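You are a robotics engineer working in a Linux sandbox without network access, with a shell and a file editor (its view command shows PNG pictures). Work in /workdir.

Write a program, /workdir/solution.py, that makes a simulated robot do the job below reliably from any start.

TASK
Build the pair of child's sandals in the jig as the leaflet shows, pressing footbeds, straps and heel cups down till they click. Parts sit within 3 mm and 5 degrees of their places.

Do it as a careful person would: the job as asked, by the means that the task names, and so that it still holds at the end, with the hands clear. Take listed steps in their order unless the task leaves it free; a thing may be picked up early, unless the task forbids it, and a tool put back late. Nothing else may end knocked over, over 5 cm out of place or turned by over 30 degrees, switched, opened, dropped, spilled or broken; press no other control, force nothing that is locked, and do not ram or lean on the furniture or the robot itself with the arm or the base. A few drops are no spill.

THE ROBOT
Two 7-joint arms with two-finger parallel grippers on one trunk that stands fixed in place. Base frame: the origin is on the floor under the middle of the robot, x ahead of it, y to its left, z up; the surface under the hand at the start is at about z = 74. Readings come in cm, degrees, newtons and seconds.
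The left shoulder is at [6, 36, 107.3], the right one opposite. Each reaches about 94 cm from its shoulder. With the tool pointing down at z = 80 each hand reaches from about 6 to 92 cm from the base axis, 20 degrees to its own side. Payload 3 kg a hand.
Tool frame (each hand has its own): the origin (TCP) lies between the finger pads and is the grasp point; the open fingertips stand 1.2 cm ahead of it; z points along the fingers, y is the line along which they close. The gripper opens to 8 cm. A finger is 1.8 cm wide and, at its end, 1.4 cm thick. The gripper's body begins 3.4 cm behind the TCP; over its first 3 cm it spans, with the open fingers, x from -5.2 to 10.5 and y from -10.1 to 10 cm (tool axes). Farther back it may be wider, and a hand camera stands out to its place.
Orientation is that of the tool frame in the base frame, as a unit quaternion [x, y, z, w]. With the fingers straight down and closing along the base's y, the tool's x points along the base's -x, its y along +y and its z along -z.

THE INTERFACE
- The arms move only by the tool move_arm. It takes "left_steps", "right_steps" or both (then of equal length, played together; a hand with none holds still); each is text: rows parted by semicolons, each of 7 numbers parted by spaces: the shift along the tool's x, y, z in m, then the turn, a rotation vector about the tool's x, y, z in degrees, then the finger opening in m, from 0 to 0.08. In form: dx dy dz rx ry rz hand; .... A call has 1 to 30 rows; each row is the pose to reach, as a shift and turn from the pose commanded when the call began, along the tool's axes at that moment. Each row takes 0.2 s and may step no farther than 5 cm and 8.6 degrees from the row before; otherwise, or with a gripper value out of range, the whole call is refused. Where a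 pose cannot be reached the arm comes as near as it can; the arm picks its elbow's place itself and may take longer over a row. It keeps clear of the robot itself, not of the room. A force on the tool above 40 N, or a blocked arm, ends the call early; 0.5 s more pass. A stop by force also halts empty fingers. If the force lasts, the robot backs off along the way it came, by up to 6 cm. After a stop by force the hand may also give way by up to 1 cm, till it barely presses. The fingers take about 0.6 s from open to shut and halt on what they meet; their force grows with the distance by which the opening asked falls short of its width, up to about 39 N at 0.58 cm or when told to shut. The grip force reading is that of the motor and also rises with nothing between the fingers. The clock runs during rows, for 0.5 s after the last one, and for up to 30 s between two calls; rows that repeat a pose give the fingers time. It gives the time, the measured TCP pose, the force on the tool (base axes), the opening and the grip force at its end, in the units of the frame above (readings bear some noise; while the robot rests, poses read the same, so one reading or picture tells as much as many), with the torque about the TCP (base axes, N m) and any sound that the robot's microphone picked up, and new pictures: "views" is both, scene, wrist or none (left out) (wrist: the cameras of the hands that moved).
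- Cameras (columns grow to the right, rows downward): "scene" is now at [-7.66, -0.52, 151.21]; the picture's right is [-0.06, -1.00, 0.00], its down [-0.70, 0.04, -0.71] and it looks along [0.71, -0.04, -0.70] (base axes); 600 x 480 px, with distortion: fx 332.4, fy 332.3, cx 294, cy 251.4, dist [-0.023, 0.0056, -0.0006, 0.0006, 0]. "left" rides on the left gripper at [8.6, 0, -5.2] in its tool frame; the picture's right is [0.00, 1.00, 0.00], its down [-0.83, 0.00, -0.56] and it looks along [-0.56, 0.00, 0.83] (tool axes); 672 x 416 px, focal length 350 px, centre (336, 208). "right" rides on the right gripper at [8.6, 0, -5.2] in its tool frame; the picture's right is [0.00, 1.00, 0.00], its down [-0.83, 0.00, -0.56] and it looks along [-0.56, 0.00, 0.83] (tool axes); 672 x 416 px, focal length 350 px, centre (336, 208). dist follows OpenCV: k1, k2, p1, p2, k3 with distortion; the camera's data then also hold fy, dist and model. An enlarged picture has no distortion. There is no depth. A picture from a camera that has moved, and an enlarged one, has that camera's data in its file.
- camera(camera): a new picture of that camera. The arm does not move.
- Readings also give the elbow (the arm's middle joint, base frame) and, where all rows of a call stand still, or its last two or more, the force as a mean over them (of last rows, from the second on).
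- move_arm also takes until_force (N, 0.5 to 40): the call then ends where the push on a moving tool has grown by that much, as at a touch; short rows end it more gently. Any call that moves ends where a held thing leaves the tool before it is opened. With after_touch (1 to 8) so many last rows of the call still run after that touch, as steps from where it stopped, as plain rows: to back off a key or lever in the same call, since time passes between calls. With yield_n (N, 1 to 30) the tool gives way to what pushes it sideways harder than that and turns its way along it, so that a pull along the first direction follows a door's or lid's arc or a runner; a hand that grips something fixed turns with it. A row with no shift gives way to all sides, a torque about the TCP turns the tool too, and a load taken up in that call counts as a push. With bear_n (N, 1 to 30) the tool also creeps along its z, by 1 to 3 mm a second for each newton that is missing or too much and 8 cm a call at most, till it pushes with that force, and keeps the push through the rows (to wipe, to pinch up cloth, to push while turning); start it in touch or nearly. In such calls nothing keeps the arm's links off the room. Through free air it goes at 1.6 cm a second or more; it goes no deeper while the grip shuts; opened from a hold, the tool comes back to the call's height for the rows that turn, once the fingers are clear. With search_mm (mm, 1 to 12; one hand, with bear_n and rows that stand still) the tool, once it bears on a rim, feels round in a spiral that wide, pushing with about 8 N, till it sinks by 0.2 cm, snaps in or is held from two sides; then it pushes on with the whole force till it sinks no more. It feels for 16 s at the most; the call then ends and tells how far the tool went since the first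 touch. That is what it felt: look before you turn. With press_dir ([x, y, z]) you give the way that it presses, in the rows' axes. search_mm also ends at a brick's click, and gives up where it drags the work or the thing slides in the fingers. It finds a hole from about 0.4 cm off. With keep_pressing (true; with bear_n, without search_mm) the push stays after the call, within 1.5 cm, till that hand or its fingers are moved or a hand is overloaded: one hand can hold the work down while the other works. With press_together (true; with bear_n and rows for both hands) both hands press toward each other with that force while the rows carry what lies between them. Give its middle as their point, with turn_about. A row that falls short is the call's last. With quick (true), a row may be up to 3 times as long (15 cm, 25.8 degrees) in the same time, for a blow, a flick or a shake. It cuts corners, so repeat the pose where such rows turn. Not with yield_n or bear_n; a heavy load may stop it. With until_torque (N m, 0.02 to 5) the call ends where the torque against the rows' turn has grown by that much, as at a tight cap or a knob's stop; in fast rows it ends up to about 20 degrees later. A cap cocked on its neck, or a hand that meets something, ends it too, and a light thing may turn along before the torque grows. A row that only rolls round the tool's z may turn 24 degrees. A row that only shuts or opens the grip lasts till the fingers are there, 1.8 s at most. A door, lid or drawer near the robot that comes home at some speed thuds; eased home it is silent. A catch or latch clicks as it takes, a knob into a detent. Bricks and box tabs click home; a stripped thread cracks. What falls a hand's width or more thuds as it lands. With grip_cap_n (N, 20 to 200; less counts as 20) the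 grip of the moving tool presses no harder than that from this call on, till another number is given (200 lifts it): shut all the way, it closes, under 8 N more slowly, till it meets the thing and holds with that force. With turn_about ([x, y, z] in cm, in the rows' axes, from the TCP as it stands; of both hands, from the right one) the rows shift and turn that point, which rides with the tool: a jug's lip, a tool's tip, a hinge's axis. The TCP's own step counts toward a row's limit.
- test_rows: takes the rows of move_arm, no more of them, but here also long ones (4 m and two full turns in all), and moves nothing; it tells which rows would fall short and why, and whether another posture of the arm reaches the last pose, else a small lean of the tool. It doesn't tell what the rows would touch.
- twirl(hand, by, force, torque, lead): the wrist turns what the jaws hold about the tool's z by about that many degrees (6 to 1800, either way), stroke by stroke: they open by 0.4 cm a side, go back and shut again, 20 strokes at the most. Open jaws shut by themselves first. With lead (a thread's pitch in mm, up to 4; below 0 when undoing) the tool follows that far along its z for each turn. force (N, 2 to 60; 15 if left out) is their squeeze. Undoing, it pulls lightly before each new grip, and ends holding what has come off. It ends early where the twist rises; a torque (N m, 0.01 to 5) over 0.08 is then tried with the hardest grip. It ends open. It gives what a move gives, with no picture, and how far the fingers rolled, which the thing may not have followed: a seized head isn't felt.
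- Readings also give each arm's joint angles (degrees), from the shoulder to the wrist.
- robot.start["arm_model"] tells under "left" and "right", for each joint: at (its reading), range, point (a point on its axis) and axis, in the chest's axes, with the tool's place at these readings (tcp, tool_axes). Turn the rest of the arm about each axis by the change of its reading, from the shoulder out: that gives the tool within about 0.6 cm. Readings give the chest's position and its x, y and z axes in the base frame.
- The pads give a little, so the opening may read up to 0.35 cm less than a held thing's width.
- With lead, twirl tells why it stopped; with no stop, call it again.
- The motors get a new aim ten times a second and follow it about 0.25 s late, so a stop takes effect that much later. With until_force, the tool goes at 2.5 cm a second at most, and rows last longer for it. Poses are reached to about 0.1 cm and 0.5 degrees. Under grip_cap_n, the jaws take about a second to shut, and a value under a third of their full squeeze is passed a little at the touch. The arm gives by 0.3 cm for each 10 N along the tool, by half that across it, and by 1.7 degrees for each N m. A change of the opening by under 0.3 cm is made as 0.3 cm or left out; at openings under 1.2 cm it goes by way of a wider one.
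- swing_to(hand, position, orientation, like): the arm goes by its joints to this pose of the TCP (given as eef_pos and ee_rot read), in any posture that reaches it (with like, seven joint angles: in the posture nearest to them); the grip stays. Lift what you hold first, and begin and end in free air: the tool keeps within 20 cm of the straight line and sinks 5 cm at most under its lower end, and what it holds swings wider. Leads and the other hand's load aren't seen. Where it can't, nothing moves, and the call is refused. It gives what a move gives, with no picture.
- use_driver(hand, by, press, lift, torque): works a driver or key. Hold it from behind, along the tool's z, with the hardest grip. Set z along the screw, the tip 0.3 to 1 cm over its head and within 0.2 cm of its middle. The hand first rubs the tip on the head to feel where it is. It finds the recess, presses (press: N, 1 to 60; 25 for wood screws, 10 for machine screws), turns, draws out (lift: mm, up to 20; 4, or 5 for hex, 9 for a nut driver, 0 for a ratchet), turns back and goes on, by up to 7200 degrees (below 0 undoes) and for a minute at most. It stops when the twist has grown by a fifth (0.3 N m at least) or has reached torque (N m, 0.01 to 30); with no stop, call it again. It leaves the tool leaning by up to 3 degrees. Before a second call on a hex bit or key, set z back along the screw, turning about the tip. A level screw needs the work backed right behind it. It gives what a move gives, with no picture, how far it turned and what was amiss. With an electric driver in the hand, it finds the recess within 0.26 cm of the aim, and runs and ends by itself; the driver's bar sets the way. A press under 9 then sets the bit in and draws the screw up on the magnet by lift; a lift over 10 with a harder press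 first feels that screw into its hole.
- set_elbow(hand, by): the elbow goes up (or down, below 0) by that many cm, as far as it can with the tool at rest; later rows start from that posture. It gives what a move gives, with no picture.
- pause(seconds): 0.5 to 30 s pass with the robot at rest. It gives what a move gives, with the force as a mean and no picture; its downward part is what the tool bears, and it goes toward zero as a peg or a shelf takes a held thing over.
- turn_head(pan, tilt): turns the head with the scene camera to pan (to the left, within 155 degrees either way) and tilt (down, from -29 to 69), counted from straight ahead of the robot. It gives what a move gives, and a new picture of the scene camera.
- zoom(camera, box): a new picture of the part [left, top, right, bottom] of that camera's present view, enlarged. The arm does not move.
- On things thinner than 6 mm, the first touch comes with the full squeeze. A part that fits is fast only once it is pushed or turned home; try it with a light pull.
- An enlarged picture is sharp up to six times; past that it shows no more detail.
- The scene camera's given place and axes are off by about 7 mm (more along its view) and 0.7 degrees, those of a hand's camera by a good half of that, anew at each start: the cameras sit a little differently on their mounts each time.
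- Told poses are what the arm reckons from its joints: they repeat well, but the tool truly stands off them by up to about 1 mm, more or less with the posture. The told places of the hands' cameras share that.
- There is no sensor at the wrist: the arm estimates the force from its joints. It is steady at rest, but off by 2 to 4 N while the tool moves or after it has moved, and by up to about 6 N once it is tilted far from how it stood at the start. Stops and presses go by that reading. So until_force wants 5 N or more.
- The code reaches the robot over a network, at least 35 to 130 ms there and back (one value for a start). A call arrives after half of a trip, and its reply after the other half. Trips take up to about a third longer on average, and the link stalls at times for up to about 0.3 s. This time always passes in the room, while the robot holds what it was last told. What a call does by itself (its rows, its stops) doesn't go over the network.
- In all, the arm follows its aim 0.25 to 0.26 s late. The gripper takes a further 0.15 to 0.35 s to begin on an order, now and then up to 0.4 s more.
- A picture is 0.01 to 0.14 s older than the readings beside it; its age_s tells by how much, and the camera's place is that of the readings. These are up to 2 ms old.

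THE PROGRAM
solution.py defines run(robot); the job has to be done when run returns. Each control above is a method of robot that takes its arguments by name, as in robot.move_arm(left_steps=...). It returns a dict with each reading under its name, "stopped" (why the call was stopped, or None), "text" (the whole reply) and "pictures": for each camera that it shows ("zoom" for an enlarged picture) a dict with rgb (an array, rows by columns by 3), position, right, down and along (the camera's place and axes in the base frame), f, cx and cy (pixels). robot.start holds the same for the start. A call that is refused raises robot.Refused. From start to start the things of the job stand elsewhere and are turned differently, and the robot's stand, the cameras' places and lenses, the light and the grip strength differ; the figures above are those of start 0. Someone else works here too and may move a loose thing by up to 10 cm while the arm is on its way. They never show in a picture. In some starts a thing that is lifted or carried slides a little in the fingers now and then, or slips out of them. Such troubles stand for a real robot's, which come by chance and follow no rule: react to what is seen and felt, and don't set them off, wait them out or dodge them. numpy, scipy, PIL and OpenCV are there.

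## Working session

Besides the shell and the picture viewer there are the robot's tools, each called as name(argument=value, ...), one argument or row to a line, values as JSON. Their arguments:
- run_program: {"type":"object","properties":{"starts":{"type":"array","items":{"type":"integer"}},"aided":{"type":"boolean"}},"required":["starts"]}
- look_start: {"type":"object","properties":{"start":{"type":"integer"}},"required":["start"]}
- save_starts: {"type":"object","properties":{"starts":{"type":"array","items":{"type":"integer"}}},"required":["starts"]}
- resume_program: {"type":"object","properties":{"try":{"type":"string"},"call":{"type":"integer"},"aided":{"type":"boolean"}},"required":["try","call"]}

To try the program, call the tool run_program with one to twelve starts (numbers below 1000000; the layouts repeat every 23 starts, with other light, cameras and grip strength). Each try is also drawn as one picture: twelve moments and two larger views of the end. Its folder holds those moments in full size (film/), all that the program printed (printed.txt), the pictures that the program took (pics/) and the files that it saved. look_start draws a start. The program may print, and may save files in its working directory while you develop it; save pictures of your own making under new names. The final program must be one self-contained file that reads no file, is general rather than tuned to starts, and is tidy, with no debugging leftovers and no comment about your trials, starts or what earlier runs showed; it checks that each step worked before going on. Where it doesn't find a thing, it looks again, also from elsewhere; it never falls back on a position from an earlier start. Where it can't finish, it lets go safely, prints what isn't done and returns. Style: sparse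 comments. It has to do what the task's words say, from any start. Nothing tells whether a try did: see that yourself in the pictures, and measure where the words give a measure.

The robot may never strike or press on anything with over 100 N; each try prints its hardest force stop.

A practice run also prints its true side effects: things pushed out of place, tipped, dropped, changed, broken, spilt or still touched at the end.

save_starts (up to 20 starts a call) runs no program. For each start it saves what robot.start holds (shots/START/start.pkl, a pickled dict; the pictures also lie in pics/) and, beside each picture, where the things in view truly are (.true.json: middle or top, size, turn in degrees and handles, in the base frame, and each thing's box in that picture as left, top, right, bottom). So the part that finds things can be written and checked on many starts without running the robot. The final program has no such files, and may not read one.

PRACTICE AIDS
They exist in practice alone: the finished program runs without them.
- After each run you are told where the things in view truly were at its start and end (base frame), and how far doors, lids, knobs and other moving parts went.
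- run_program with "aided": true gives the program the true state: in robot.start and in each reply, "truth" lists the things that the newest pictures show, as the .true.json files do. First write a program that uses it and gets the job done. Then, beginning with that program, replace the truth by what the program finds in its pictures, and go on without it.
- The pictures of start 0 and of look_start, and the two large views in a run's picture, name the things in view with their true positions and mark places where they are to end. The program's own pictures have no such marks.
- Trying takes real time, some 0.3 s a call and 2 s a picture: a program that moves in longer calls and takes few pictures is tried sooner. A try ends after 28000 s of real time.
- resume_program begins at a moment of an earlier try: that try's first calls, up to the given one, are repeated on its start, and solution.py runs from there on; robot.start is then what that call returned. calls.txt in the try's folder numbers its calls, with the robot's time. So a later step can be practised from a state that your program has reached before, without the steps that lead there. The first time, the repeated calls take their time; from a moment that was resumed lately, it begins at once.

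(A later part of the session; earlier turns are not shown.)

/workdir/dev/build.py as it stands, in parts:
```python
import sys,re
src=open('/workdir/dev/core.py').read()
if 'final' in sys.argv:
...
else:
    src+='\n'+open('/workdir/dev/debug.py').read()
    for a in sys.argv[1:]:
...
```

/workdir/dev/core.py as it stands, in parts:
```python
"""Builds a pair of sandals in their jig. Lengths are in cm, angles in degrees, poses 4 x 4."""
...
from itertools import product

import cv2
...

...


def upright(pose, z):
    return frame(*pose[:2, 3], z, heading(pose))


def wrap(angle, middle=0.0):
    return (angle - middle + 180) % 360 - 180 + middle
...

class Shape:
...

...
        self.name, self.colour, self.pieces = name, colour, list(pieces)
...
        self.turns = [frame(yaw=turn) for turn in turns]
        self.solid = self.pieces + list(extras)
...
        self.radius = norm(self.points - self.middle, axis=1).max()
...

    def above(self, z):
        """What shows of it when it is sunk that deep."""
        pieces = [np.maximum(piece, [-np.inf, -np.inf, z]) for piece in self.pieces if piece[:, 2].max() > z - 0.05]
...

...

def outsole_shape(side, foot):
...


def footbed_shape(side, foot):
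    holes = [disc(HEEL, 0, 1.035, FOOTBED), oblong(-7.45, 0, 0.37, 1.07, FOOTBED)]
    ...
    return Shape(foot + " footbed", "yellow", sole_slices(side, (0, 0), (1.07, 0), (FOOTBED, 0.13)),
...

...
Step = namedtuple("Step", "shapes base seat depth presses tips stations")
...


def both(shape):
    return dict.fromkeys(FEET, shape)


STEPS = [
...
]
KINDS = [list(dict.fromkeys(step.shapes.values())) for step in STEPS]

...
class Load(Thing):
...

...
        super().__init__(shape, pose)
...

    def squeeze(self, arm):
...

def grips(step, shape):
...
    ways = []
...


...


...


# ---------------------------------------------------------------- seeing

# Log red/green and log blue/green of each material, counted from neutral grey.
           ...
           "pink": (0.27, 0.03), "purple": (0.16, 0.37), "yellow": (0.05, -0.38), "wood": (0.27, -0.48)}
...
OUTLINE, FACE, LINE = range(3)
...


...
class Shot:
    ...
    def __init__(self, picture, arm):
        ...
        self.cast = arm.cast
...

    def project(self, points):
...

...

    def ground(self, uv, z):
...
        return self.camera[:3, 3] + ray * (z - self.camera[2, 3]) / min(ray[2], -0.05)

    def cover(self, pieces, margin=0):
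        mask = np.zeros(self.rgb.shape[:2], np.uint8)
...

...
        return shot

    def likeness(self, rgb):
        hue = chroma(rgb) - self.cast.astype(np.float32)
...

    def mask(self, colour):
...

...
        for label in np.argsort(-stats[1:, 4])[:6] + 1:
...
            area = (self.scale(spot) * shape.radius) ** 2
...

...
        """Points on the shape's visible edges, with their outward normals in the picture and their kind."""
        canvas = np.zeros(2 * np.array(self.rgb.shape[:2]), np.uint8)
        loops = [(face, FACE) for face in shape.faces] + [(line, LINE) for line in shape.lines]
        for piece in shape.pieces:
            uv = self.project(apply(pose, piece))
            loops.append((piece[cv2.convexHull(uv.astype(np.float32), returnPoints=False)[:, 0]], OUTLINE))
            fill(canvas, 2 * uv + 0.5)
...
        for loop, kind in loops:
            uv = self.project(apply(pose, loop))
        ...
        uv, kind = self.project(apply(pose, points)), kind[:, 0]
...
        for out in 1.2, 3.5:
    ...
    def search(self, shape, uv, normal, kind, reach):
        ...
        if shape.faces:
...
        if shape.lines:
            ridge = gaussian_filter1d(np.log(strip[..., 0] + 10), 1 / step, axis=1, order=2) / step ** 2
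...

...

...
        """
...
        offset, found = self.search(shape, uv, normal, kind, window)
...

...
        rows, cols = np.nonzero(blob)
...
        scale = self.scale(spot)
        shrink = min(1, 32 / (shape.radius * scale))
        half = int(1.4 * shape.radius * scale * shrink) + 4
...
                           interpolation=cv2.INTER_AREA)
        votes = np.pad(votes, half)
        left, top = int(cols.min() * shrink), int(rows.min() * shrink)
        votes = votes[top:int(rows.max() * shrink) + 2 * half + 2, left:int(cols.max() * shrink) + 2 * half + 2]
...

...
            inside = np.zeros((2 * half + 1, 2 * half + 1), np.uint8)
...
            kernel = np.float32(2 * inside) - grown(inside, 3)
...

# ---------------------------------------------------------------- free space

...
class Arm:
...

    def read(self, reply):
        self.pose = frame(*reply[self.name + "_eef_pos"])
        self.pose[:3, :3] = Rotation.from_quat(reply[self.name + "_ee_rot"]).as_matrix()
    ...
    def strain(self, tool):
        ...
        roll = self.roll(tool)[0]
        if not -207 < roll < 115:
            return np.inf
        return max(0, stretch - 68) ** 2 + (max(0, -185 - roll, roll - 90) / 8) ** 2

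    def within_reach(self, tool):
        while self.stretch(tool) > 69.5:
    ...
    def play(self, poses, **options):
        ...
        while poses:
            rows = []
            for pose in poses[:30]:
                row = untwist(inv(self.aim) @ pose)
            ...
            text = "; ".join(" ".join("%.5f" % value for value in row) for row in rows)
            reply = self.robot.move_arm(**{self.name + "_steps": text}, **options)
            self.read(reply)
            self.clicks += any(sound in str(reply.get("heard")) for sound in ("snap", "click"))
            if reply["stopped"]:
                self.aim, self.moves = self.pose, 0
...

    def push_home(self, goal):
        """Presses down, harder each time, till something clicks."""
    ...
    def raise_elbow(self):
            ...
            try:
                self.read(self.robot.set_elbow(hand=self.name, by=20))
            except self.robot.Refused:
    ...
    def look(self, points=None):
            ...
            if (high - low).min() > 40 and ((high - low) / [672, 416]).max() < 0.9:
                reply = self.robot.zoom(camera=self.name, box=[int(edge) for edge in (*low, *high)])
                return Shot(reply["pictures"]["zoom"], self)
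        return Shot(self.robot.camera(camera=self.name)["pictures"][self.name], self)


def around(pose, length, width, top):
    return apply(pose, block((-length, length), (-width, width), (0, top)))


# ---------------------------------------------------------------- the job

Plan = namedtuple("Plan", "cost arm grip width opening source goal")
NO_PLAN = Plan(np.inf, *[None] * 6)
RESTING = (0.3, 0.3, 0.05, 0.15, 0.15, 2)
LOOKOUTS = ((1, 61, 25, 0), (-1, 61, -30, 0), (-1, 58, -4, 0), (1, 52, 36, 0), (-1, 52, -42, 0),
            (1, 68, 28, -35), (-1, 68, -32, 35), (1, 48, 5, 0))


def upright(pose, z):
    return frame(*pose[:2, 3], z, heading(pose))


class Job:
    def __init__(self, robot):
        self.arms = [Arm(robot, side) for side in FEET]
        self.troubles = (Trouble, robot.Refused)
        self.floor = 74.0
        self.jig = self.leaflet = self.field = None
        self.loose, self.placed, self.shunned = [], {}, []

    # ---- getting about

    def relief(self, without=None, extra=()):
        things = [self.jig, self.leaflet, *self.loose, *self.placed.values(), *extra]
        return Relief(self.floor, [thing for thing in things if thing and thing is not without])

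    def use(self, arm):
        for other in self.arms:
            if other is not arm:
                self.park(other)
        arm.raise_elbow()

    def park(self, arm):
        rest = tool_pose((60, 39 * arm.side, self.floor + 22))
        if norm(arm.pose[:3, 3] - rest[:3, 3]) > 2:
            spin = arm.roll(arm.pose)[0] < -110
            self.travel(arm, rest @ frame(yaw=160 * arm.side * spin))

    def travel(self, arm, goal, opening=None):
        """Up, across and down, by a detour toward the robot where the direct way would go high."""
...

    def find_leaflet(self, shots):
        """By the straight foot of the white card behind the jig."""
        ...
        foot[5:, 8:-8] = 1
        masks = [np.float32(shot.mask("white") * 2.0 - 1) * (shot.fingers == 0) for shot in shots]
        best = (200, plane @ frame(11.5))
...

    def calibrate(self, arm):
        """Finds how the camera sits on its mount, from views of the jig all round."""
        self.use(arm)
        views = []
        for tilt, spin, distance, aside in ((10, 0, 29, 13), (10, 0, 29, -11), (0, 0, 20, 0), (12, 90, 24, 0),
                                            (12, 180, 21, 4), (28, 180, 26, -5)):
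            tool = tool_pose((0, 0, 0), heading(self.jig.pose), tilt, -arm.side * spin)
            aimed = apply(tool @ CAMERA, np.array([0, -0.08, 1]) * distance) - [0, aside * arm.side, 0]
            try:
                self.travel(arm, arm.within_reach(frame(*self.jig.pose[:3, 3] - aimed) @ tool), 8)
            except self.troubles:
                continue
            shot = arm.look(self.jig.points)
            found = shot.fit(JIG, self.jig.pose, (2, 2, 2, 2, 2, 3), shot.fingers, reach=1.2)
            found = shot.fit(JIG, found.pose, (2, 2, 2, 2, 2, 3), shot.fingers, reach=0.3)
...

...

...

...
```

```bash
cd /workdir && cp dev/core.py dev/core_v2.py && python3 - <<'E'
s=open('dev/core.py').read()
def rep(a,b,n=1):
    global s
    assert s.count(a)>=1,a
    s=s.replace(a,b) if n==0 else s.replace(a,b,n)
def between(a,b,new):
    global s
    i=s.index(a); j=s.index(b,i); s=s[:i]+new+s[j:]
rep('''from collections import namedtuple
from itertools import product
''','''from collections import Counter, namedtuple
from copy import copy
from itertools import product
''')
rep('''def wrap(angle''','''def slant(pose):
    return np.degrees(np.arccos(np.clip(pose[2, 2], -1, 1)))


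def upright(pose, z):
    return frame(*pose[:2, 3], z, heading(pose))


def wrap(angle''')
between('class Shape:','    def above(','''class Shape:
    """The pieces show its colour; the extras only take up room."""

    def __init__(self, name, colour, pieces, faces=(), lines=(), turns=(0,), extras=()):
        self.name, self.colour, self.pieces = name, colour, list(pieces)
        self.faces, self.lines = faces, lines
        self.turns = [frame(yaw=turn) for turn in turns]
        self.solid = self.pieces + list(extras)
        self.points = np.vstack(self.solid)
        self.middle = (np.vstack(self.pieces).min(0) + np.vstack(self.pieces).max(0)) / 2
        self.radius = norm(self.points - self.middle, axis=1).max()
        self.height = self.points[:, 2].max()
        self.flat = self.height < self.radius / 4

''')
rep('return Shape(self.name, self.colour, pieces, self.faces, self.tint)','return Shape(self.name, self.colour, pieces, self.faces)')
between('def outsole_shape','def footbed_shape','''def outsole_shape(side, foot):
    peg = post(6.3, 0, (0.35, OUTSOLE), (0.3, 1.6))
    return Shape(foot + " outsole", "white", sole_slices(side, (OUTSOLE - 0.02, 0), (OUTSOLE, 0)),
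                 [disc(HEEL, 0, 1.335, OUTSOLE)[::-1]], extras=sole_slices(side, (0, 0), (OUTSOLE, 0)) + [peg])


''')
rep("[hole[::-1] for hole in holes], (1, 0.5, -0.5))","[hole[::-1] for hole in holes])")
between('ALONG_SOLE = ','KINDS = ','''ALONG_SOLE = (-1.5, -2.5, -3.5, -4.5, -5.5, -0.5, 0.5, 1.5, 2.5, 3.5, 4.5)
ACROSS_BAND = (0, 0.35, -0.35)


def both(shape):
    return dict.fromkeys(FEET, shape)


STEPS = [
    Step(OUTSOLES, None, frame(), 0.8, (), (0.22,), ALONG_SOLE),
    Step(both(PAD), 0, frame(HEEL, 0, OUTSOLE - POCKET), POCKET, (), (0.62, 0.85, -0.3, -1.2), ACROSS_BAND),
    Step(FOOTBEDS, 0, frame(0, 0, OUTSOLE), FOOTBED, ((0, 0), (-2.5, 0), (3, 0)), (0.25,), ALONG_SOLE),
    Step(both(TOE_STRAP), 2, frame(TOE, 0, FOOTBED - TAB), TAB, ((0, 0),), (1.1, 1.45, 1.8, 0.6), ACROSS_BAND),
    Step(both(INSTEP_STRAP), 2, frame(INSTEP, 0, FOOTBED - TAB), TAB, ((0, 0),), (1.15, 1.6, 2.1, 2.65), ACROSS_BAND),
    Step(both(HEEL_CUP), 2, frame(CUP, 0, FOOTBED - TAB), TAB, ((-0.7, 2.6),), (1.3, 1.7, 2.15, 0.6), (0.1, -0.4, -0.8)),
]
''')
rep('''    def __init__(self, shape, pose, width):
        super().__init__(shape, pose)
        self.width, self.bias = width, 0.0
''','''    def __init__(self, shape, pose, width, source):
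        super().__init__(shape, pose)
        self.width, self.source, self.bias = width, source, 0.0
''')
rep('''# ---------------------------------------------------------------- seeing
''','''def grips(step, shape):
    """Ways to hold a part by its sides: their costs, the tool's poses on the part and its widths there."""
    ways = []
    for station, (rank, tip) in product(step.stations, enumerate(step.tips)):
        near = shape.points[abs(shape.points[:, 0] - station) < (0.9 if shape.flat else 1.6)]
        cost = 8 * abs(station - step.stations[0]) / shape.radius + 1.5 * rank ** 2
        for tilt, spin in product(range(-50, 51, 5) if shape.flat else range(-180, 180, 5), (0, 180)):
            span = near[(near[:, 2] > tip - 0.2) | (abs(tilt) > 80), 1]
            lift = 0.9 * (abs(np.cos(np.radians(tilt))) + abs(np.sin(np.radians(tilt))))
            centre = (station, (span.max() + span.min()) / 2, tip + lift)
            ways.append((cost, tool_pose(centre, 0, tilt, spin) @ frame(z=-0.3), np.ptp(span)))
    return [np.array(column) for column in zip(*ways)]


GRIPS = {shape: grips(step, shape) for step, shapes in zip(STEPS, KINDS) for shape in shapes}


def lean_cost(down):
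    """The cost of a tool whose fingers point down by that share."""
    lean = np.degrees(np.arccos(np.clip(down, -1, 1)))
    return np.where(lean < 62, (lean / 14) ** 2, np.inf)


# ---------------------------------------------------------------- seeing
''')
rep('''OUTLINE, FACE, LINE = range(3)
Fit = namedtuple("Fit", "pose quality information squeeze")
''','''# The mix of red, green and blue in which a sole's top stands out most.
CONTRAST = {"white": (0, 0.5, 0.5), "yellow": (1, 0.5, -0.5)}
OUTLINE, FACE, LINE = range(3)
Fit = namedtuple("Fit", "pose quality support information squeeze")
''')
rep('''        self.fingers = self.cover([apply(arm.pose, piece) for piece in fingers(arm.width)], 0.016 * self.f)
        self.classes = None
''','''        self.blind = self.cover([apply(arm.pose, piece) for piece in fingers(arm.width)], 0.016 * self.f)
        self.classes = {}
''')
between('    def ground(self, uv, z):','    def cover(','''    def ray(self, uv):
        return self.camera[:3, :3] @ [*(uv - self.centre) / self.f, 1]

    def ground(self, uv, z):
        ray = self.ray(uv)
        return self.camera[:3, 3] + ray * (z - self.camera[2, 3]) / min(ray[2], -0.05)

''')
between('    def hidden(self, things):','    def likeness(','''    def without(self, things):
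        """The same picture with these things blanked out."""
        shot = copy(self)
        shot.blind = self.blind | self.cover([piece for thing in things for piece in thing.solid], 4)
        return shot

''')
between('    def mask(self, colour):','        for piece in shape.pieces:\n            uv = self.project','''    def mask(self, colour):
        if not self.classes:
            self.classes.update(self.likeness(cv2.GaussianBlur(self.rgb, (0, 0), 0.9)))
        return np.uint8((self.classes[colour] > 0.5) & (self.blind == 0))

    def blobs(self, shape, z):
        """Patches of the shape's colour over the table, largest first, with their places at that height."""
        _, labels, stats, middles = cv2.connectedComponentsWithStats(
            cv2.morphologyEx(self.mask(shape.colour), cv2.MORPH_CLOSE, np.ones((3, 3))))
        for label in np.argsort(-stats[1:, 4])[:6] + 1:
            spot = self.ground(middles[label], z)
            area = (self.scale(spot) * shape.radius) ** 2
            if 0.12 * area < stats[label, 4] < 9 * area and 42 < spot[0] < 110 and abs(spot[1]) < 62:
                yield np.uint8(labels == label), spot

    def edges(self, shape, pose):
        """Points on the shape's visible edges, with their outward normals in the picture and their kind."""
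        canvas = np.zeros(2 * np.array(self.rgb.shape[:2]), np.uint8)
        loops = [(face, FACE) for face in shape.faces] + [(line, LINE) for line in shape.lines]
''')
rep('''        rows = []
        for loop, kind in loops:''','''        rows = [np.zeros((0, 6))]
        for loop, kind in loops:''')
rep("keep = (lookup(hidden, uv + 3 * normal, 1) == 0) & (lookup(hidden, uv - 3 * normal, 1) == 0)","keep = (lookup(self.blind, uv + 3 * normal, 1) == 0) & (lookup(self.blind, uv - 3 * normal, 1) == 0)")
rep('''        spacing = np.clip(self.scale(apply(pose, shape.middle)) * 0.1, 1.5, 5)
''','')
rep('def edges(self, shape, pose):','def edges(self, shape, pose, spacing):')
rep('''            score[kind == FACE] = -(slope @ np.float32(shape.tint))[kind == FACE] / 1.5
''','''            top = (kind == FACE) | (shape.colour == "white")
            score[top] = -(slope @ np.float32(CONTRAST[shape.colour]))[top] / 1.5
''')
between('    def fit(self, shape, pose, spread','# ---------------------------------------------------------------- free space','''    def measure(self, shape, poses, reach, stage):
        """One row for each edge point of the first pose, in units of the picture's noise.

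        A row holds the point's slopes toward the other poses, its offset to the edge in the
        picture, whether that was found, the offset that counts as a hit and its length of edge.
        """
        scale = self.scale(apply(poses[0], shape.middle))
        spacing, window = np.clip(0.1 * scale, 1.5, 5), 2.5 * max(1, reach * scale / 2.5) ** stage
        points, normal, kind = self.edges(shape, poses[0], spacing)
        if not len(points):
            return np.zeros((0, len(poses) + 3))
        uv = self.project(apply(poses[0], points))
        offset, found = self.search(shape, uv, normal, kind, window)
        found &= (kind != FACE) | (window < 0.3 * scale)
        slopes = [((self.project(apply(pose, points)) - uv) * normal).sum(1) / 1e-3 for pose in poses[1:]]
        noise = max(0.4, 0.012 * scale)
        self._uv = uv  #DBG
        return np.c_[np.transpose([*slopes, offset]) / noise, found,
                     np.tile([max(0.7, 0.035 * scale) / noise, spacing / scale], (len(uv), 1))]

    def match(self, shape, blob, z, turns):
        """Poses with the middle at that height, best those whose silhouette covers the blob and little else."""
        rows, cols = np.nonzero(blob)
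        spot = self.ground(np.array([cols.mean(), rows.mean()]), z)
        scale = self.scale(spot)
        shrink = min(1, 32 / (shape.radius * scale))
        half = int(1.4 * shape.radius * scale * shrink) + 4
        votes = cv2.resize(np.float32(blob * 2.0 - 1) * (self.blind == 0), None, fx=shrink, fy=shrink,
                           interpolation=cv2.INTER_AREA)
        votes = np.pad(votes, half)
        left, top = int(cols.min() * shrink), int(rows.min() * shrink)
        votes = votes[top:int(rows.max() * shrink) + 2 * half + 2, left:int(cols.max() * shrink) + 2 * half + 2]
        cuts = np.cumsum([len(piece) for piece in shape.pieces])[:-1]

        def attempt(spot, turn):
            pose = frame(*spot) @ turn @ frame(*-shape.middle)
            uv = (self.project(apply(pose, np.vstack(shape.pieces))) - self.project(spot)) * shrink + half
            inside = np.zeros((2 * half + 1, 2 * half + 1), np.uint8)
            for corners in np.split(uv, cuts):
                fill(inside, corners)
            kernel = np.float32(2 * inside) - grown(inside, 3)
            _, score, _, at = cv2.minMaxLoc(cv2.matchTemplate(votes, kernel / abs(kernel).sum(), cv2.TM_CCORR))
            there = self.ground((np.add(at, (left, top)) + 0.5) / shrink - 0.5, z)
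            return score, frame(*there - spot) @ pose, there, turn

        rough = sorted((attempt(spot, turn) for turn in turns), key=lambda tried: -tried[0])
        return sorted((attempt(*tried[2:])[:2] for tried in rough[:8]), key=lambda tried: -tried[0])

    def shows(self, thing):
        """The share of the thing's silhouette that has its colour; None where much is out of sight."""
        inside = self.cover([apply(thing.pose, piece) for piece in thing.shape.pieces]) > 0
        free = inside & (self.blind == 0)
        framed = lookup(np.ones_like(self.blind), self.project(thing.points)).mean()
        if framed < 0.7 or free.sum() <= 0.7 * inside.sum():
            return None
        return self.mask(thing.shape.colour)[free].mean()

    def detect(self, shapes, floor):
        """All things of these shapes, which look alike, that stand upright on the floor."""
        shape, things = shapes[0], []
        turns = [frame(yaw=yaw) for yaw in np.arange(0, 360 / len(shape.turns), 7.5 if shape.flat else 15)]
        for blob, _ in self.blobs(shape, floor + shape.middle[2]):
            size = blob.sum()
            for _ in range(2):
                score, pose = self.match(shape, blob, floor + shape.middle[2], turns)[0]
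                if score < 0.3:
                    break
                fits = [Thing(s, *fit([self], s, pose, (1, 1, 0.15, 0.2, 0.2, 15), 0.8)[:2]) for s in shapes]
                thing = max(fits, key=lambda t: t.quality)
                thing.pose = upright(thing.pose, floor)
                if thing.quality > (0.65 if shape.flat else 0.5):
                    things.append(thing)
                blob[self.cover(thing.solid, 3) > 0] = 0
                if blob.sum() < 0.3 * size:
                    break
        return things


def fit(shots, shape, pose, spread, reach, pivot=None, squeeze=(1.0, 1e-4)):
    """Moves the shape onto its edges in the pictures, which may lie as far off as the reach.

    spread is the leeway of its six freedoms in the pivot's axes; squeeze is its scale along
    the pivot's y, with the leeway of that.
    """
    pivot = pose if pivot is None else pivot
    state, prior = np.zeros(7), np.diag(np.array([*spread, squeeze[1]], float) ** -2)

    def drawn(state):
        return pivot @ twist(state[:6]) @ np.diag([1, squeeze[0] + state[6], 1, 1]) @ inv(pivot) @ pose

    for stage in np.linspace(1, 0, 5):
        poses = [drawn(state + step) for step in np.vstack([np.zeros(7), 1e-3 * np.eye(7)])]
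        parts = [shot.measure(shape, poses, max(reach, 0.25) if len(shots) > 1 else reach,
                              max(stage, 0.3 * (len(shots) > 1))) for shot in shots]
        rows = np.vstack(parts)
        slopes, (offset, found, hit, length) = rows[:, :7], rows[:, 7:].T
        if len(rows) < 25 or found.sum() < 15:
            return Fit(pose, 0.0, 0.0, prior, squeeze[0])
        change = np.zeros(7)
        for _ in range(8):
            miss = slopes @ change - offset
            noise = max(1, 1.5 * np.median(abs(miss[found > 0])))
            weight = found / (noise ** 2 + miss ** 2) * min(1, 120 / found.sum())
            information = slopes.T @ (slopes * weight[:, None]) + prior
            change -= np.linalg.solve(information, slopes.T @ (weight * miss) + prior @ (state + change))
        state = state + change
    good = found * (abs(miss) < hit * len(shots))
    overlays(shots, shape, parts, good)  #DBG
    return Fit(pivot @ twist(state[:6]) @ inv(pivot) @ pose, good.mean(), good @ length, information,
               squeeze[0] + state[6])


def refit(shot, shape, pose, first, shifts, spread, pivot, squeeze):
    """The first fit, unless one that begins at these shifts in the pivot's axes is clearly better."""
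    best, mark = first, 1.15 * first.support
    for shift in shifts:
        if best.quality > 0.87:
            break
        found = fit([shot], shape, pivot @ shift @ inv(pivot) @ pose, spread, 0.45, pivot @ shift, squeeze)
        distance, angle = apart(pivot, found.pose @ inv(pose) @ pivot)
        merit = found.support * (1 - 0.08 * distance - 0.003 * angle)
        if distance < 2.5 and merit > mark and found.quality > first.quality + 0.15:
            best, mark = found, merit
    return best


def crossing(shots, blobs):
    """The point nearest to the lines of sight to the middles of the blobs."""
    rays = [shot.ray(np.mean(np.nonzero(blob), axis=1)[::-1]) for shot, blob in zip(shots, blobs)]
    across = [np.eye(3) - np.outer(ray, ray) / (ray @ ray) for ray in rays]
    return np.linalg.lstsq(sum(across), sum(a @ shot.camera[:3, 3] for a, shot in zip(across, shots)), rcond=None)[0]


''')
open('dev/core.py','w').write(s)
d=open('dev/debug.py').read()
d=d.replace("_init=Shot.__init__","""def overlays(shots,shape,parts,good):
    k=0
    for shot,p in zip(shots,parts):
        if len(p): overlay(shot,shape,shot._uv,good[k:k+len(p)],good.mean())
        k+=len(p)
_init=Shot.__init__""")
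d=d.replace("""    if not hasattr(shot,'_im'): shot._im=shot.rgb.astype('u1').copy(); shot._k=0
""","""    shot=shot._root
    if not hasattr(shot,'_im'): shot._im=shot.rgb.astype('u1').copy(); shot._k=0
""").replace("s._id=_n[0]","s._id=_n[0]; s._root=s")
open('dev/debug.py','w').write(d)
E
sed -n '/^class Arm/,/^def around/p' dev/core.py | head -5
```

```text
class Arm:
    def __init__(self, robot, side):
        self.robot, self.side, self.name = robot, side, FEET[side]
        self.shoulder = np.array(robot.start["chest position"]) + robot.start["arm_model"][self.name]["point"][0]
        self.mount = np.eye(4)
```

```bash
cd /workdir && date && grep -n "^def refit\|^def crossing\|^class Job\|^def around\|def push_home" dev/core.py && python3 - <<'E'
s=open('dev/core.py').read()
def rep(a,b):
    global s
    assert s.count(a)==1,(s.count(a),a)
    s=s.replace(a,b)
def between(a,b,new):
    global s
    i=s.index(a); j=s.index(b,i); s=s[:i]+new+s[j:]
rep('''    def read(self, reply):
        self.pose =''','''    def call(self, control, **arguments):
        reply = getattr(self.robot, control)(**arguments)
        self.clicks += any(sound in str(reply.get("heard")) for sound in ("snap", "click"))
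        if self.name + "_eef_pos" in reply:
            self.read(reply)
        return reply

    def read(self, reply):
        self.pose =''')
rep('''            reply = self.robot.move_arm(**{self.name + "_steps": text}, **options)
            self.read(reply)
            self.clicks += any(sound in str(reply.get("heard")) for sound in ("snap", "click"))
''','''            reply = self.call("move_arm", **{self.name + "_steps": text}, **options)
''')
rep('''self.read(self.robot.set_elbow(hand=self.name, by=20))''','''self.call("set_elbow", hand=self.name, by=20)''')
rep('''self.robot.zoom(camera=self.name, box''','''self.call("zoom", camera=self.name, box''')
rep('''self.robot.camera(camera=self.name)["pictures"]''','''self.call("camera", camera=self.name)["pictures"]''')
rep('''    def push_home(self, goal):''','''    def bear(self, poses, force, **options):
        """Runs through the poses while it presses straight down."""
        self.play(poses, bear_n=force, press_dir=(-self.aim[2, :3]).tolist(), **options)
        self.aim, self.moves = self.pose, 0

    def push_home(self, goal):''')
rep('''        if not -207 < roll < 115:
            return np.inf
        return max(0, stretch - 68) ** 2 + (max(0, -185 - roll, roll - 90) / 8) ** 2
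''','''        if not -207 < roll < 115:
            return np.inf
        return (max(0, stretch - 68) ** 2 + (max(0, -185 - roll, roll - 90) / 8) ** 2 + abs(roll + 60) / 200
                + max(0, 34 - stretch) ** 2)
''')
i=s.index('# ---------------------------------------------------------------- the job')
s=s[:i]+'''# ---------------------------------------------------------------- the job

Plan = namedtuple("Plan", "cost arm grip width opening source goal")
NO_PLAN = Plan(np.inf, *[None] * 6)
# The hand, its place and its yaw for each look over the table.
LOOKOUTS = ((1, 61, 25, 0), (-1, 61, -30, 0), (-1, 58, -4, 0), (1, 52, 36, 0), (-1, 52, -42, 0),
            (1, 68, 28, -35), (-1, 68, -32, 35), (1, 48, 5, 0))
ROOM = (-63, 57.5)
TUMBLES = [frame(yaw=yaw) @ twist([0, 0, 0, roll, 0, 0]) @ pitch(angle)
           for yaw, roll, angle in product(range(0, 360, 20), (0, 45, 90), range(0, 360, 30))]


class Job:
    def __init__(self, robot):
        self.arms = [Arm(robot, side) for side in FEET]
        self.troubles = (Trouble, robot.Refused)
        self.floor = 74.0
        self.jig = self.leaflet = self.field = None
        self.loose, self.placed, self.shunned, self.waiting = [], {}, [], {}

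    # ---- getting about

    def relief(self, without=None, extra=()):
        things = [self.jig, self.leaflet, *self.loose, *self.placed.values(), *extra]
        return Relief(self.floor, [thing for thing in things if thing and thing is not without])

    def use(self, arm):
        for other in self.arms:
            if other is not arm:
                self.park(other)
        arm.raise_elbow()

    def park(self, arm):
        rest = tool_pose((60, 39 * arm.side, self.floor + 22))
        if norm(arm.pose[:3, 3] - rest[:3, 3]) > 2:
            spin = arm.roll(arm.pose)[0] < -110
            self.travel(arm, rest @ frame(yaw=160 * arm.side * spin))

    def travel(self, arm, goal, opening=None):
        """Up, across and down, by a detour toward the robot where the direct way would go high."""
        relief = self.relief()
        points = np.vstack([finger_points(max(arm.width, opening or 0), 0), BODY])
        if arm.held:
            points = np.vstack([points, arm.held.points[::5]])
        start, routes = arm.aim, []
        for back, inward in (0, 0), (8, 0), (16, 0), (0, 1), (8, 1), (16, 1):
            stops = [start, goal]
            if back or inward:
                stops[1:1] = [frame(-min(back, max(0, end[0, 3] - 52)), inward * (np.clip(end[1, 3], -42, 38) - end[1, 3]))
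                              @ end for end in stops]
            way = [start] + [pose for a, b in zip(stops, stops[1:]) for pose in arm.line(a, b, 2)]
            swept = np.array([apply(pose, points) for pose in way])
            gaps = np.array([relief.gap(at, 1.5) for at in swept])
            cost = 0.4 * back + inward + 20 * max(0, swept[..., 1].max() - ROOM[1], ROOM[0] - swept[..., 1].min())
            if gaps.min() < 1.2:
                cruise = max(pose[2, 3] + 1.8 - gap for pose, gap in zip(way, gaps))
                cost += max(0, cruise - min(start[2, 3], goal[2, 3]))
                stops = [start] + [raised(stop, max(0, cruise - stop[2, 3])) for stop in stops] + [goal]
            routes.append((cost, stops[1:]))
            if cost < 3:
                break
        arm.move(*min(routes, key=lambda route: route[0])[1], opening=opening, step=1.8 if arm.held else 3.2)

    def view_from(self, arm, target, distance, yaw, tilt, spin):
        """Brings the hand's camera to look at the target, as nearly as there is room and reach."""
        tool = tool_pose((0, 0, 0), yaw, tilt, spin)
        tool = arm.within_reach(frame(*target - apply(tool @ CAMERA, np.array([0, -0.08, 1]) * distance)) @ tool)
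        points, relief = np.vstack([finger_points(8, 0), BODY]), self.relief()
        ys = apply(tool, points)[:, 1]
        tool = frame(y=min(0, ROOM[1] - 2 - ys.max()) + max(0, ROOM[0] + 2 - ys.min())) @ tool
        while relief.gap(apply(tool, points), 1.5) < 2:
            tool = frame(-0.5, 0, 1) @ tool
        self.travel(arm, tool, 8)

    # ---- finding things

    def overview(self, side, x, y, yaw):
        arm = self.arms[side < 0]
        self.use(arm)
        self.travel(arm, arm.within_reach(tool_pose((x, y, self.floor + 26), yaw, 12)), 8)
        return arm.look()

    def find_jig(self):
        for lookout in (-1, 56, -5, 0), (1, 56, 10, 0), *LOOKOUTS:
            shot = self.overview(*lookout)
            for blob, _ in shot.blobs(JIG, self.floor + BOARD):
                turns = [frame(yaw=yaw) for yaw in range(-40, 41, 4)]
                _, pose = shot.match(JIG, blob, self.floor + BOARD / 2, turns)[0]
                found = fit([shot], JIG, pose, (1, 1, 0.5, 0.5, 0.5, 5), 1.0)
                if found.quality > 0.6:
                    self.jig = Thing(JIG, upright(found.pose, self.floor + BOARD))
                    dbg("jig", pp(found.pose), found.quality)  #DBG
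                    return self.find_leaflet([shot])
        raise Trouble("the jig was not found")

'''+s[s.index('    def find_leaflet(self, shots):'):s.index('    def calibrate(self, arm):')].replace('(shot.fingers == 0)','(shot.blind == 0)')+'''    def calibrate(self, arm):
        """Finds how the camera sits on its mount, from views of the jig all round; returns the table's height."""
        self.use(arm)
        views = []
        for tilt, spin, distance, aside in ((10, 0, 29, 13), (10, 0, 29, -11), (0, 0, 20, 0), (12, 90, 24, 0),
                                            (12, 180, 21, 4), (28, 180, 26, -5)):
            try:
                self.view_from(arm, self.jig.pose[:3, 3] + [0, aside * arm.side, 0], distance,
                               heading(self.jig.pose), tilt, -arm.side * spin)
            except self.troubles:
                continue
            shot = arm.look(self.jig.points)
            found = fit([shot], JIG, self.jig.pose, (2, 2, 2, 2, 2, 3), 1.2)
            found = fit([shot], JIG, found.pose, (2, 2, 2, 2, 2, 3), 0.3)
            if found.quality < 0.85: dbg("  view", pp(found.pose), found.quality)  #DBG
            if found.quality > 0.55:
                doubt = inv(found.information)[:6, :6] + np.diag([0.03] * 3 + [0.04] * 3) ** 2
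                views.append((shot.told, shot.view @ found.pose, np.linalg.cholesky(inv(doubt)).T))
        if len(views) < 3:
            raise Trouble("the %s camera did not see the jig well" % arm.name)

        def misses(x):
            seen = [weight @ untwist(inv(frame(*x[6:])) @ told @ twist(x[:6]) @ jig) for told, jig, weight in views]
            return np.r_[np.concatenate(seen), x[:6] / 0.4, (x[8] - self.floor - BOARD) / 0.15]

        start = np.r_[np.zeros(6), self.jig.pose[:3, 3], heading(self.jig.pose)]
        x = least_squares(misses, start, loss="soft_l1", f_scale=2).x
        arm.mount, self.jig.pose = twist(x[:6]), frame(*x[6:])
        dbg("calibrated", arm.name, len(views), x, np.std(misses(x)))  #DBG
        return x[8] - BOARD

    def open_sides(self, index):
        return [side for side in FEET if (index, side) not in self.placed]

    def wanted(self, index):
        return list(dict.fromkeys(STEPS[index].shapes[side] for side in self.open_sides(index)))

    def lying(self, index):
        return [thing for thing in self.loose if thing.shape in KINDS[index]]

    def missing(self, index):
        shapes = Counter(STEPS[index].shapes[side] for side in self.open_sides(index))
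        return list(shapes - Counter(thing.shape for thing in self.loose))

    def fallen(self, thing):
        return slant(thing.pose) > 0.5 or abs(thing.pose[2, 3] - self.floor) > 0.05

    def apart_from(self, shot, shape, things):
        """The picture without the leaflet and without those of the things that look like the shape."""
        return shot.without([self.leaflet, *[thing for thing in things if thing.shape.colour == shape.colour]])

    def observe(self, shot):
        """Brings the list of loose parts up to date; returns those that this picture shows."""
        seen = []
        for index in range(len(STEPS)):
            shapes, old, keep = self.wanted(index), self.lying(index), []
            if not shapes:
                continue
            view = self.apart_from(shot, shapes[0], self.placed.values())
            fresh = view.detect(shapes, self.floor)
            for thing in old:
                if self.fallen(thing) and fit([view], thing.shape, thing.pose, [0.15] * 3 + [1.5] * 3, 0.3).quality > 0.45:
                    fresh = [thing] + [other for other in fresh if norm(other.middle - thing.middle) > 2.5]
            for thing in sorted(fresh, key=lambda t: -t.quality) + old:
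                twin = next((other for other in keep if norm(thing.middle - other.middle) < 2), None)
                if twin is None:
                    others = [other for other in [*self.loose, *self.placed.values()] if other not in old]
                    share = 1 if thing in fresh else view.without(others).shows(thing)
                    if share is None or share > 0.4:
                        keep.append(thing)
                elif twin.shape is not thing.shape and twin.quality < min(0.8, thing.quality):
                    keep[keep.index(twin)] = thing
            keep = keep[:len(self.open_sides(index)) + 1]
            self.loose = [thing for thing in self.loose if thing not in old] + keep
            seen += [thing for thing in keep if thing in fresh]
        return seen

    def examine(self, index, spot):
        """Looks from three sides for a part that lies anyhow near the spot."""
        shapes, shots, blobs = self.wanted(index), [], []
        shape, known = shapes[0], [*self.placed.values(), *self.loose]
        arm = min(self.arms, key=lambda hand: norm(spot - hand.shoulder))
        self.use(arm)
        bearing = 0.6 * arm.roll(frame(*spot) @ DOWN)[1]
        for yaw, tilt, spin in (0, 22, 180), (45 * arm.side, 8, 0), (-45 * arm.side, 8, 0):
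            try:
                self.view_from(arm, spot, 15 + 1.3 * shape.radius, bearing + yaw, tilt, spin)
            except self.troubles:
                continue
            region = spot + block(*[(-shape.radius - 2.5, shape.radius + 2.5)] * 2, (-2, 2))
            shot = self.apart_from(arm.look(region), shape, known)
            blob = shot.mask(shape.colour) & shot.cover([region])
            patches = [patch for patch, at in shot.blobs(shape, spot[2]) if norm(at - spot) < shape.radius + 4]
            if patches:
                shots.append(shot)
                blobs.append(patches[0] | blob & grown(patches[0], shot.scale(spot)))
                middle = np.mean(np.nonzero(blobs[-1]), axis=1)[::-1]
                spot = crossing(shots, blobs) if len(shots) > 1 else shot.ground(middle, spot[2])
                spot[2] = np.clip(spot[2], self.floor + 0.5, self.floor + 7)
        turns = [frame(yaw=yaw) for yaw in range(0, 360, 6)] if shape.flat else TUMBLES
        found = []
        for shot, blob in zip(shots, blobs) if len(shots) > 1 else ():
            for (_, pose), kind in product(shot.match(shape, blob, spot[2], turns)[:2 if shape.flat else 8], shapes):
                for spread, reach in ((1, 1, 1, 15, 15, 15), 0.9), ((0.5, 0.5, 0.5, 8, 8, 8), 0.45):
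                    result = fit(shots, kind, pose, spread, reach, pose @ frame(*kind.middle))
                    pose = result.pose
                if apply(pose, kind.points)[:, 2].min() > self.floor - 0.5:
                    found.append((result.support * result.quality, Thing(kind, pose, result.quality)))
        _, thing = max(found, key=lambda pair: pair[0], default=(0, None))
        dbg("EXAMINED", shape.name, spot, len(shots), *((thing.shape.name, pp(thing.pose), thing.quality) if thing else ()), _n[0])  #DBG
        if thing:  #DBG
            for shot in shots: shot.__dict__.pop("_im", None); shot._root.__dict__.pop("_im", None)  #DBG
            fit(shots, thing.shape, thing.pose, [0.01] * 6, 0.2)  #DBG
        if thing and thing.quality > 0.4:
            if slant(thing.pose) < (1.2 if shape.flat else 6) and abs(thing.pose[2, 3] - self.floor) < 0.3:
                thing.pose = upright(thing.pose, self.floor)
            self.loose.append(thing)

    def survey(self, index):
        """Looks over the table, from more and more places, till the parts of this step are found."""
        for thing in self.lying(index):
            if thing.quality == 0:
                self.loose.remove(thing)
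                self.examine(index, thing.middle)
        tried = []
        for lookout in LOOKOUTS:
            if not self.missing(index):
                break
            shot = self.overview(*lookout)
            self.observe(shot)
            for shape in self.missing(index)[:1]:
                rest = self.apart_from(shot, shape, [*self.placed.values(), *self.loose])
                spots = [spot for _, spot in rest.blobs(shape, self.floor + 1.5) if abs(spot[1]) < 56 and spot[0] < 100]
                for spot in [spot for spot in spots if all(norm(spot - other) > 3 for other in tried)][:1]:
                    tried.append(spot)
                    self.examine(index, spot)

    # ---- planning

    def seat(self, index, side):
        step = STEPS[index]
        if step.base is None:
            return self.jig.pose @ frame(0, side * SPACING)
        return self.placed[step.base, side].pose @ step.seat

    def stance(self, arm, relief, poses, grip, width, opening):
        """The cheapest of these poses of a part to hold it at, and its cost."""
        best, tools = (np.inf, None), np.array(poses) @ grip
        leans = lean_cost(-tools[:, 2, 2])
        for i in np.argsort(leans):
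            if leans[i] >= best[0]:
                break
            cost = leans[i] + arm.strain(tools[i])
            if cost < best[0]:
                tips, body = apply(tools[i], finger_points(opening, width)), apply(tools[i], BODY)
                room = min(ROOM[1] - body[:, 1].max(), body[:, 1].min() - ROOM[0])
                if room > 0 and relief.gap(tips, 0.2) > 0.1 and relief.gap(body, 0.6) > 0.4:
                    cost += 3 * (relief.gap(tips, 0.6) < 0.1) + 3 * (relief.gap(body, 1.6) < 0.9) + max(0, 4 - room)
                    cost += sum(4 for other, bad in self.shunned if other is arm and np.dot(apart(tools[i], bad), (1, 0.2)) < 1.9)
                    best = min(best, (cost, poses[i]), key=lambda pair: pair[0])
        return best

    def plan(self, thing, goals, relief):
        """The cheapest hand and grip that take the part to one of the goals."""
        best = NO_PLAN
        sources, goals = (np.array([pose @ turn for pose in poses for turn in thing.shape.turns])
                          for poses in ([thing.pose], goals))
        costs, holds, widths = GRIPS[thing.shape]
        least = costs + sum(lean_cost(-holds[:, :3, 2] @ poses[:, 2, :3].T).min(1) for poses in (sources, goals))
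        for i in np.argsort(least):
            for arm, play in product(self.arms, (1.4, 0.6)):
                cost = costs[i] + 3 * (play < 1)
                if least[i] + 3 * (play < 1) < best.cost:
                    first, start = self.stance(arm, relief, sources, holds[i], widths[i], widths[i] + play)
                    if cost + first < best.cost:
                        second, end = self.stance(arm, relief, goals, holds[i], widths[i], widths[i] + 0.6)
                        if cost + first + second < best.cost:
                            best = Plan(cost + first + second, arm, holds[i], widths[i], widths[i] + play, start, end)
            if least[i] >= best.cost:
                break
        return best

    def stopovers(self, shape, relief):
        """Free places among the parts' first places, best those that both hands reach."""
        spots = []
        for x, y in product(np.arange(54, 82, 2.0), np.arange(-40, 41, 2.0)):
            pose = frame(x, y, self.floor, heading(self.jig.pose))
            if cv2.pointPolygonTest(self.field, (x, y), True) > shape.radius / 2 - 2:
                if relief.gap(apply(pose, level(shape.points[::3, :2], 0)), 2.4) > -0.1:
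                    spots.append((max(arm.stretch(raised(pose, 2) @ DOWN) for arm in self.arms), x, y, pose))
        chosen = []
        for _, _, _, pose in sorted(spots, key=lambda spot: spot[:3]):
            if len(chosen) < 8 and all(apart(pose, other)[0] > 4.5 for other in chosen):
                chosen.append(pose)
        return chosen

    def route(self, index, side, thing, relief):
        """The cheapest way to the seat: its cost, its first leg and whether that leg is the only one."""
        goal = self.seat(index, side)
        direct = self.plan(thing, [goal], relief)
        best = (direct.cost, direct, True)
        for spot in self.stopovers(thing.shape, relief) if direct.cost > 16 else ():
            first = self.plan(thing, [spot], relief)
            if first.cost + 10 < best[0]:
                cost = first.cost + 10 + self.plan(Thing(thing.shape, spot), [goal], relief).cost
                if cost < best[0]:
                    best = (cost, first, False)
        return best

    def righting(self, thing):
        """A move to a free place that leaves the part as near to upright as a hand can turn it."""
        relief = self.relief(thing)
        spots = self.stopovers(thing.shape, relief)
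        for left in 0, 5, 10, 20, 35, 70, 90, 110:
            if spots and (left == 0 or left < slant(thing.pose) - 20):
                poses = [spot @ frame(yaw=yaw) @ pitch(angle)
                         for spot, yaw, angle in product(spots[::2], range(0, 360, 90), {left, -left})]
                plan = self.plan(thing, [raised(pose, self.floor + 0.3 - apply(pose, thing.shape.points)[:, 2].min())
                                         for pose in poses], relief)
                if plan.arm:
                    return plan
        return NO_PLAN

    def pairs(self, index):
        """Which part may go to which foot. Straps and cups keep their order from left to right."""
        sides, things = self.open_sides(index), self.lying(index)
        if STEPS[index].depth == TAB and len(sides) == len(things) == 2:
            place, side = self.waiting.get(index, ((75, 500, 0), 1))
            return list(zip((side, -side), sorted(things, key=lambda thing: norm(thing.middle - place))))
        return [(side, thing) for side in sides for thing in things if thing.shape is STEPS[index].shapes[side]]

    def choose(self, index):
        """The foot and the part to do next: one that has fallen, else so that its mate is not hemmed in."""
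        pairs = self.pairs(index)
        if not pairs:
            raise Trouble("no %s was found" % self.wanted(index)[0].name)
        ways = []
        for side, thing in [pair for pair in pairs if self.fallen(pair[1])] or pairs:
            cost, plan, direct = self.route(index, side, thing, self.relief(thing))
            if cost < min([way[0] for way in ways], default=np.inf):
                seated = [Thing(thing.shape, self.seat(index, side))]
                cost += min([self.route(index, -side, other, self.relief(other, seated))[0] for foot, other in pairs
                             if foot != side and other is not thing and not self.fallen(other)] + [100])
            ways.append((cost, side, thing, plan, direct))
        _, side, thing, plan, direct = min(ways, key=lambda way: way[0])
        for foot, other in pairs:
            if foot != side and other is not thing:
                self.waiting[index] = (other.middle, foot)
        return (side, thing, plan, direct) if plan.arm else (side, thing, self.righting(thing), False)

    # ---- handling

    def pick(self, thing, plan):
        arm, shape, fallen = plan.arm, thing.shape, self.fallen(thing)

        def grasp_at(pose):
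            pose = min((pose @ turn for turn in shape.turns), key=lambda turned: apart(turned, plan.source)[1])
            if shape is PAD:
                pose = frame(*pose[:3, 3] - plan.source[:3, 3]) @ plan.source
            return pose @ plan.grip

        self.use(arm)
        self.travel(arm, raised(grasp_at(thing.pose), 10), 8)
        seen = [t for t in self.observe(arm.look()) if t.shape is shape and norm(t.middle - thing.middle) < 1.5]
        if not seen and thing not in self.loose:
            raise Trouble("the %s is not where it was" % shape.name)
        thing, hover = (seen or [thing])[0], max(3, np.ptp(thing.points[:, 2]))
        thing.quality = 0
        relief, grasp = self.relief(thing), grasp_at(thing.pose)
        if min(relief.gap(apply(grasp, finger_points(plan.opening, plan.width)), 0.1), relief.gap(apply(grasp, BODY), 0.2)) < 0:
            raise Trouble("the %s is hemmed in" % shape.name)
        arm.move(raised(grasp, hover), opening=plan.opening)
        shot = self.apart_from(arm.look(padded(thing.points, 1.2)), shape, self.placed.values())
        found = fit([shot], shape, thing.pose, (0.15, 0.15, 0.15, 1, 1, 1) if fallen else (0.3, 0.3, 0.05, 0.15, 0.15, 2), 0.5)
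        dbg("pick", shape.name, arm.name, pp(found.pose), found.quality)  #DBG
        if found.quality < (0.35 if fallen else 0.6):
            raise Trouble("the %s does not lie as it seemed to" % shape.name)
        thing.pose = found.pose if fallen else upright(found.pose, self.floor)
        grasp = grasp_at(thing.pose)
        arm.move(raised(grasp, hover - 0.6))
        if arm.feel(grasp, 7, 0.4) and arm.pose[2, 3] > grasp[2, 3] + 0.35:
            raise Trouble("the fingers met something beside the %s" % shape.name)
        arm.grip(0)
        if not 0.3 < arm.width / plan.width < 1.35:
            arm.grip(plan.opening)
            raise Trouble("the fingers did not get the %s" % shape.name)
        self.loose.remove(thing)
        arm.held = held = Load(shape, inv(arm.pose) @ grasp @ inv(plan.grip), plan.width, grasp @ inv(plan.grip))

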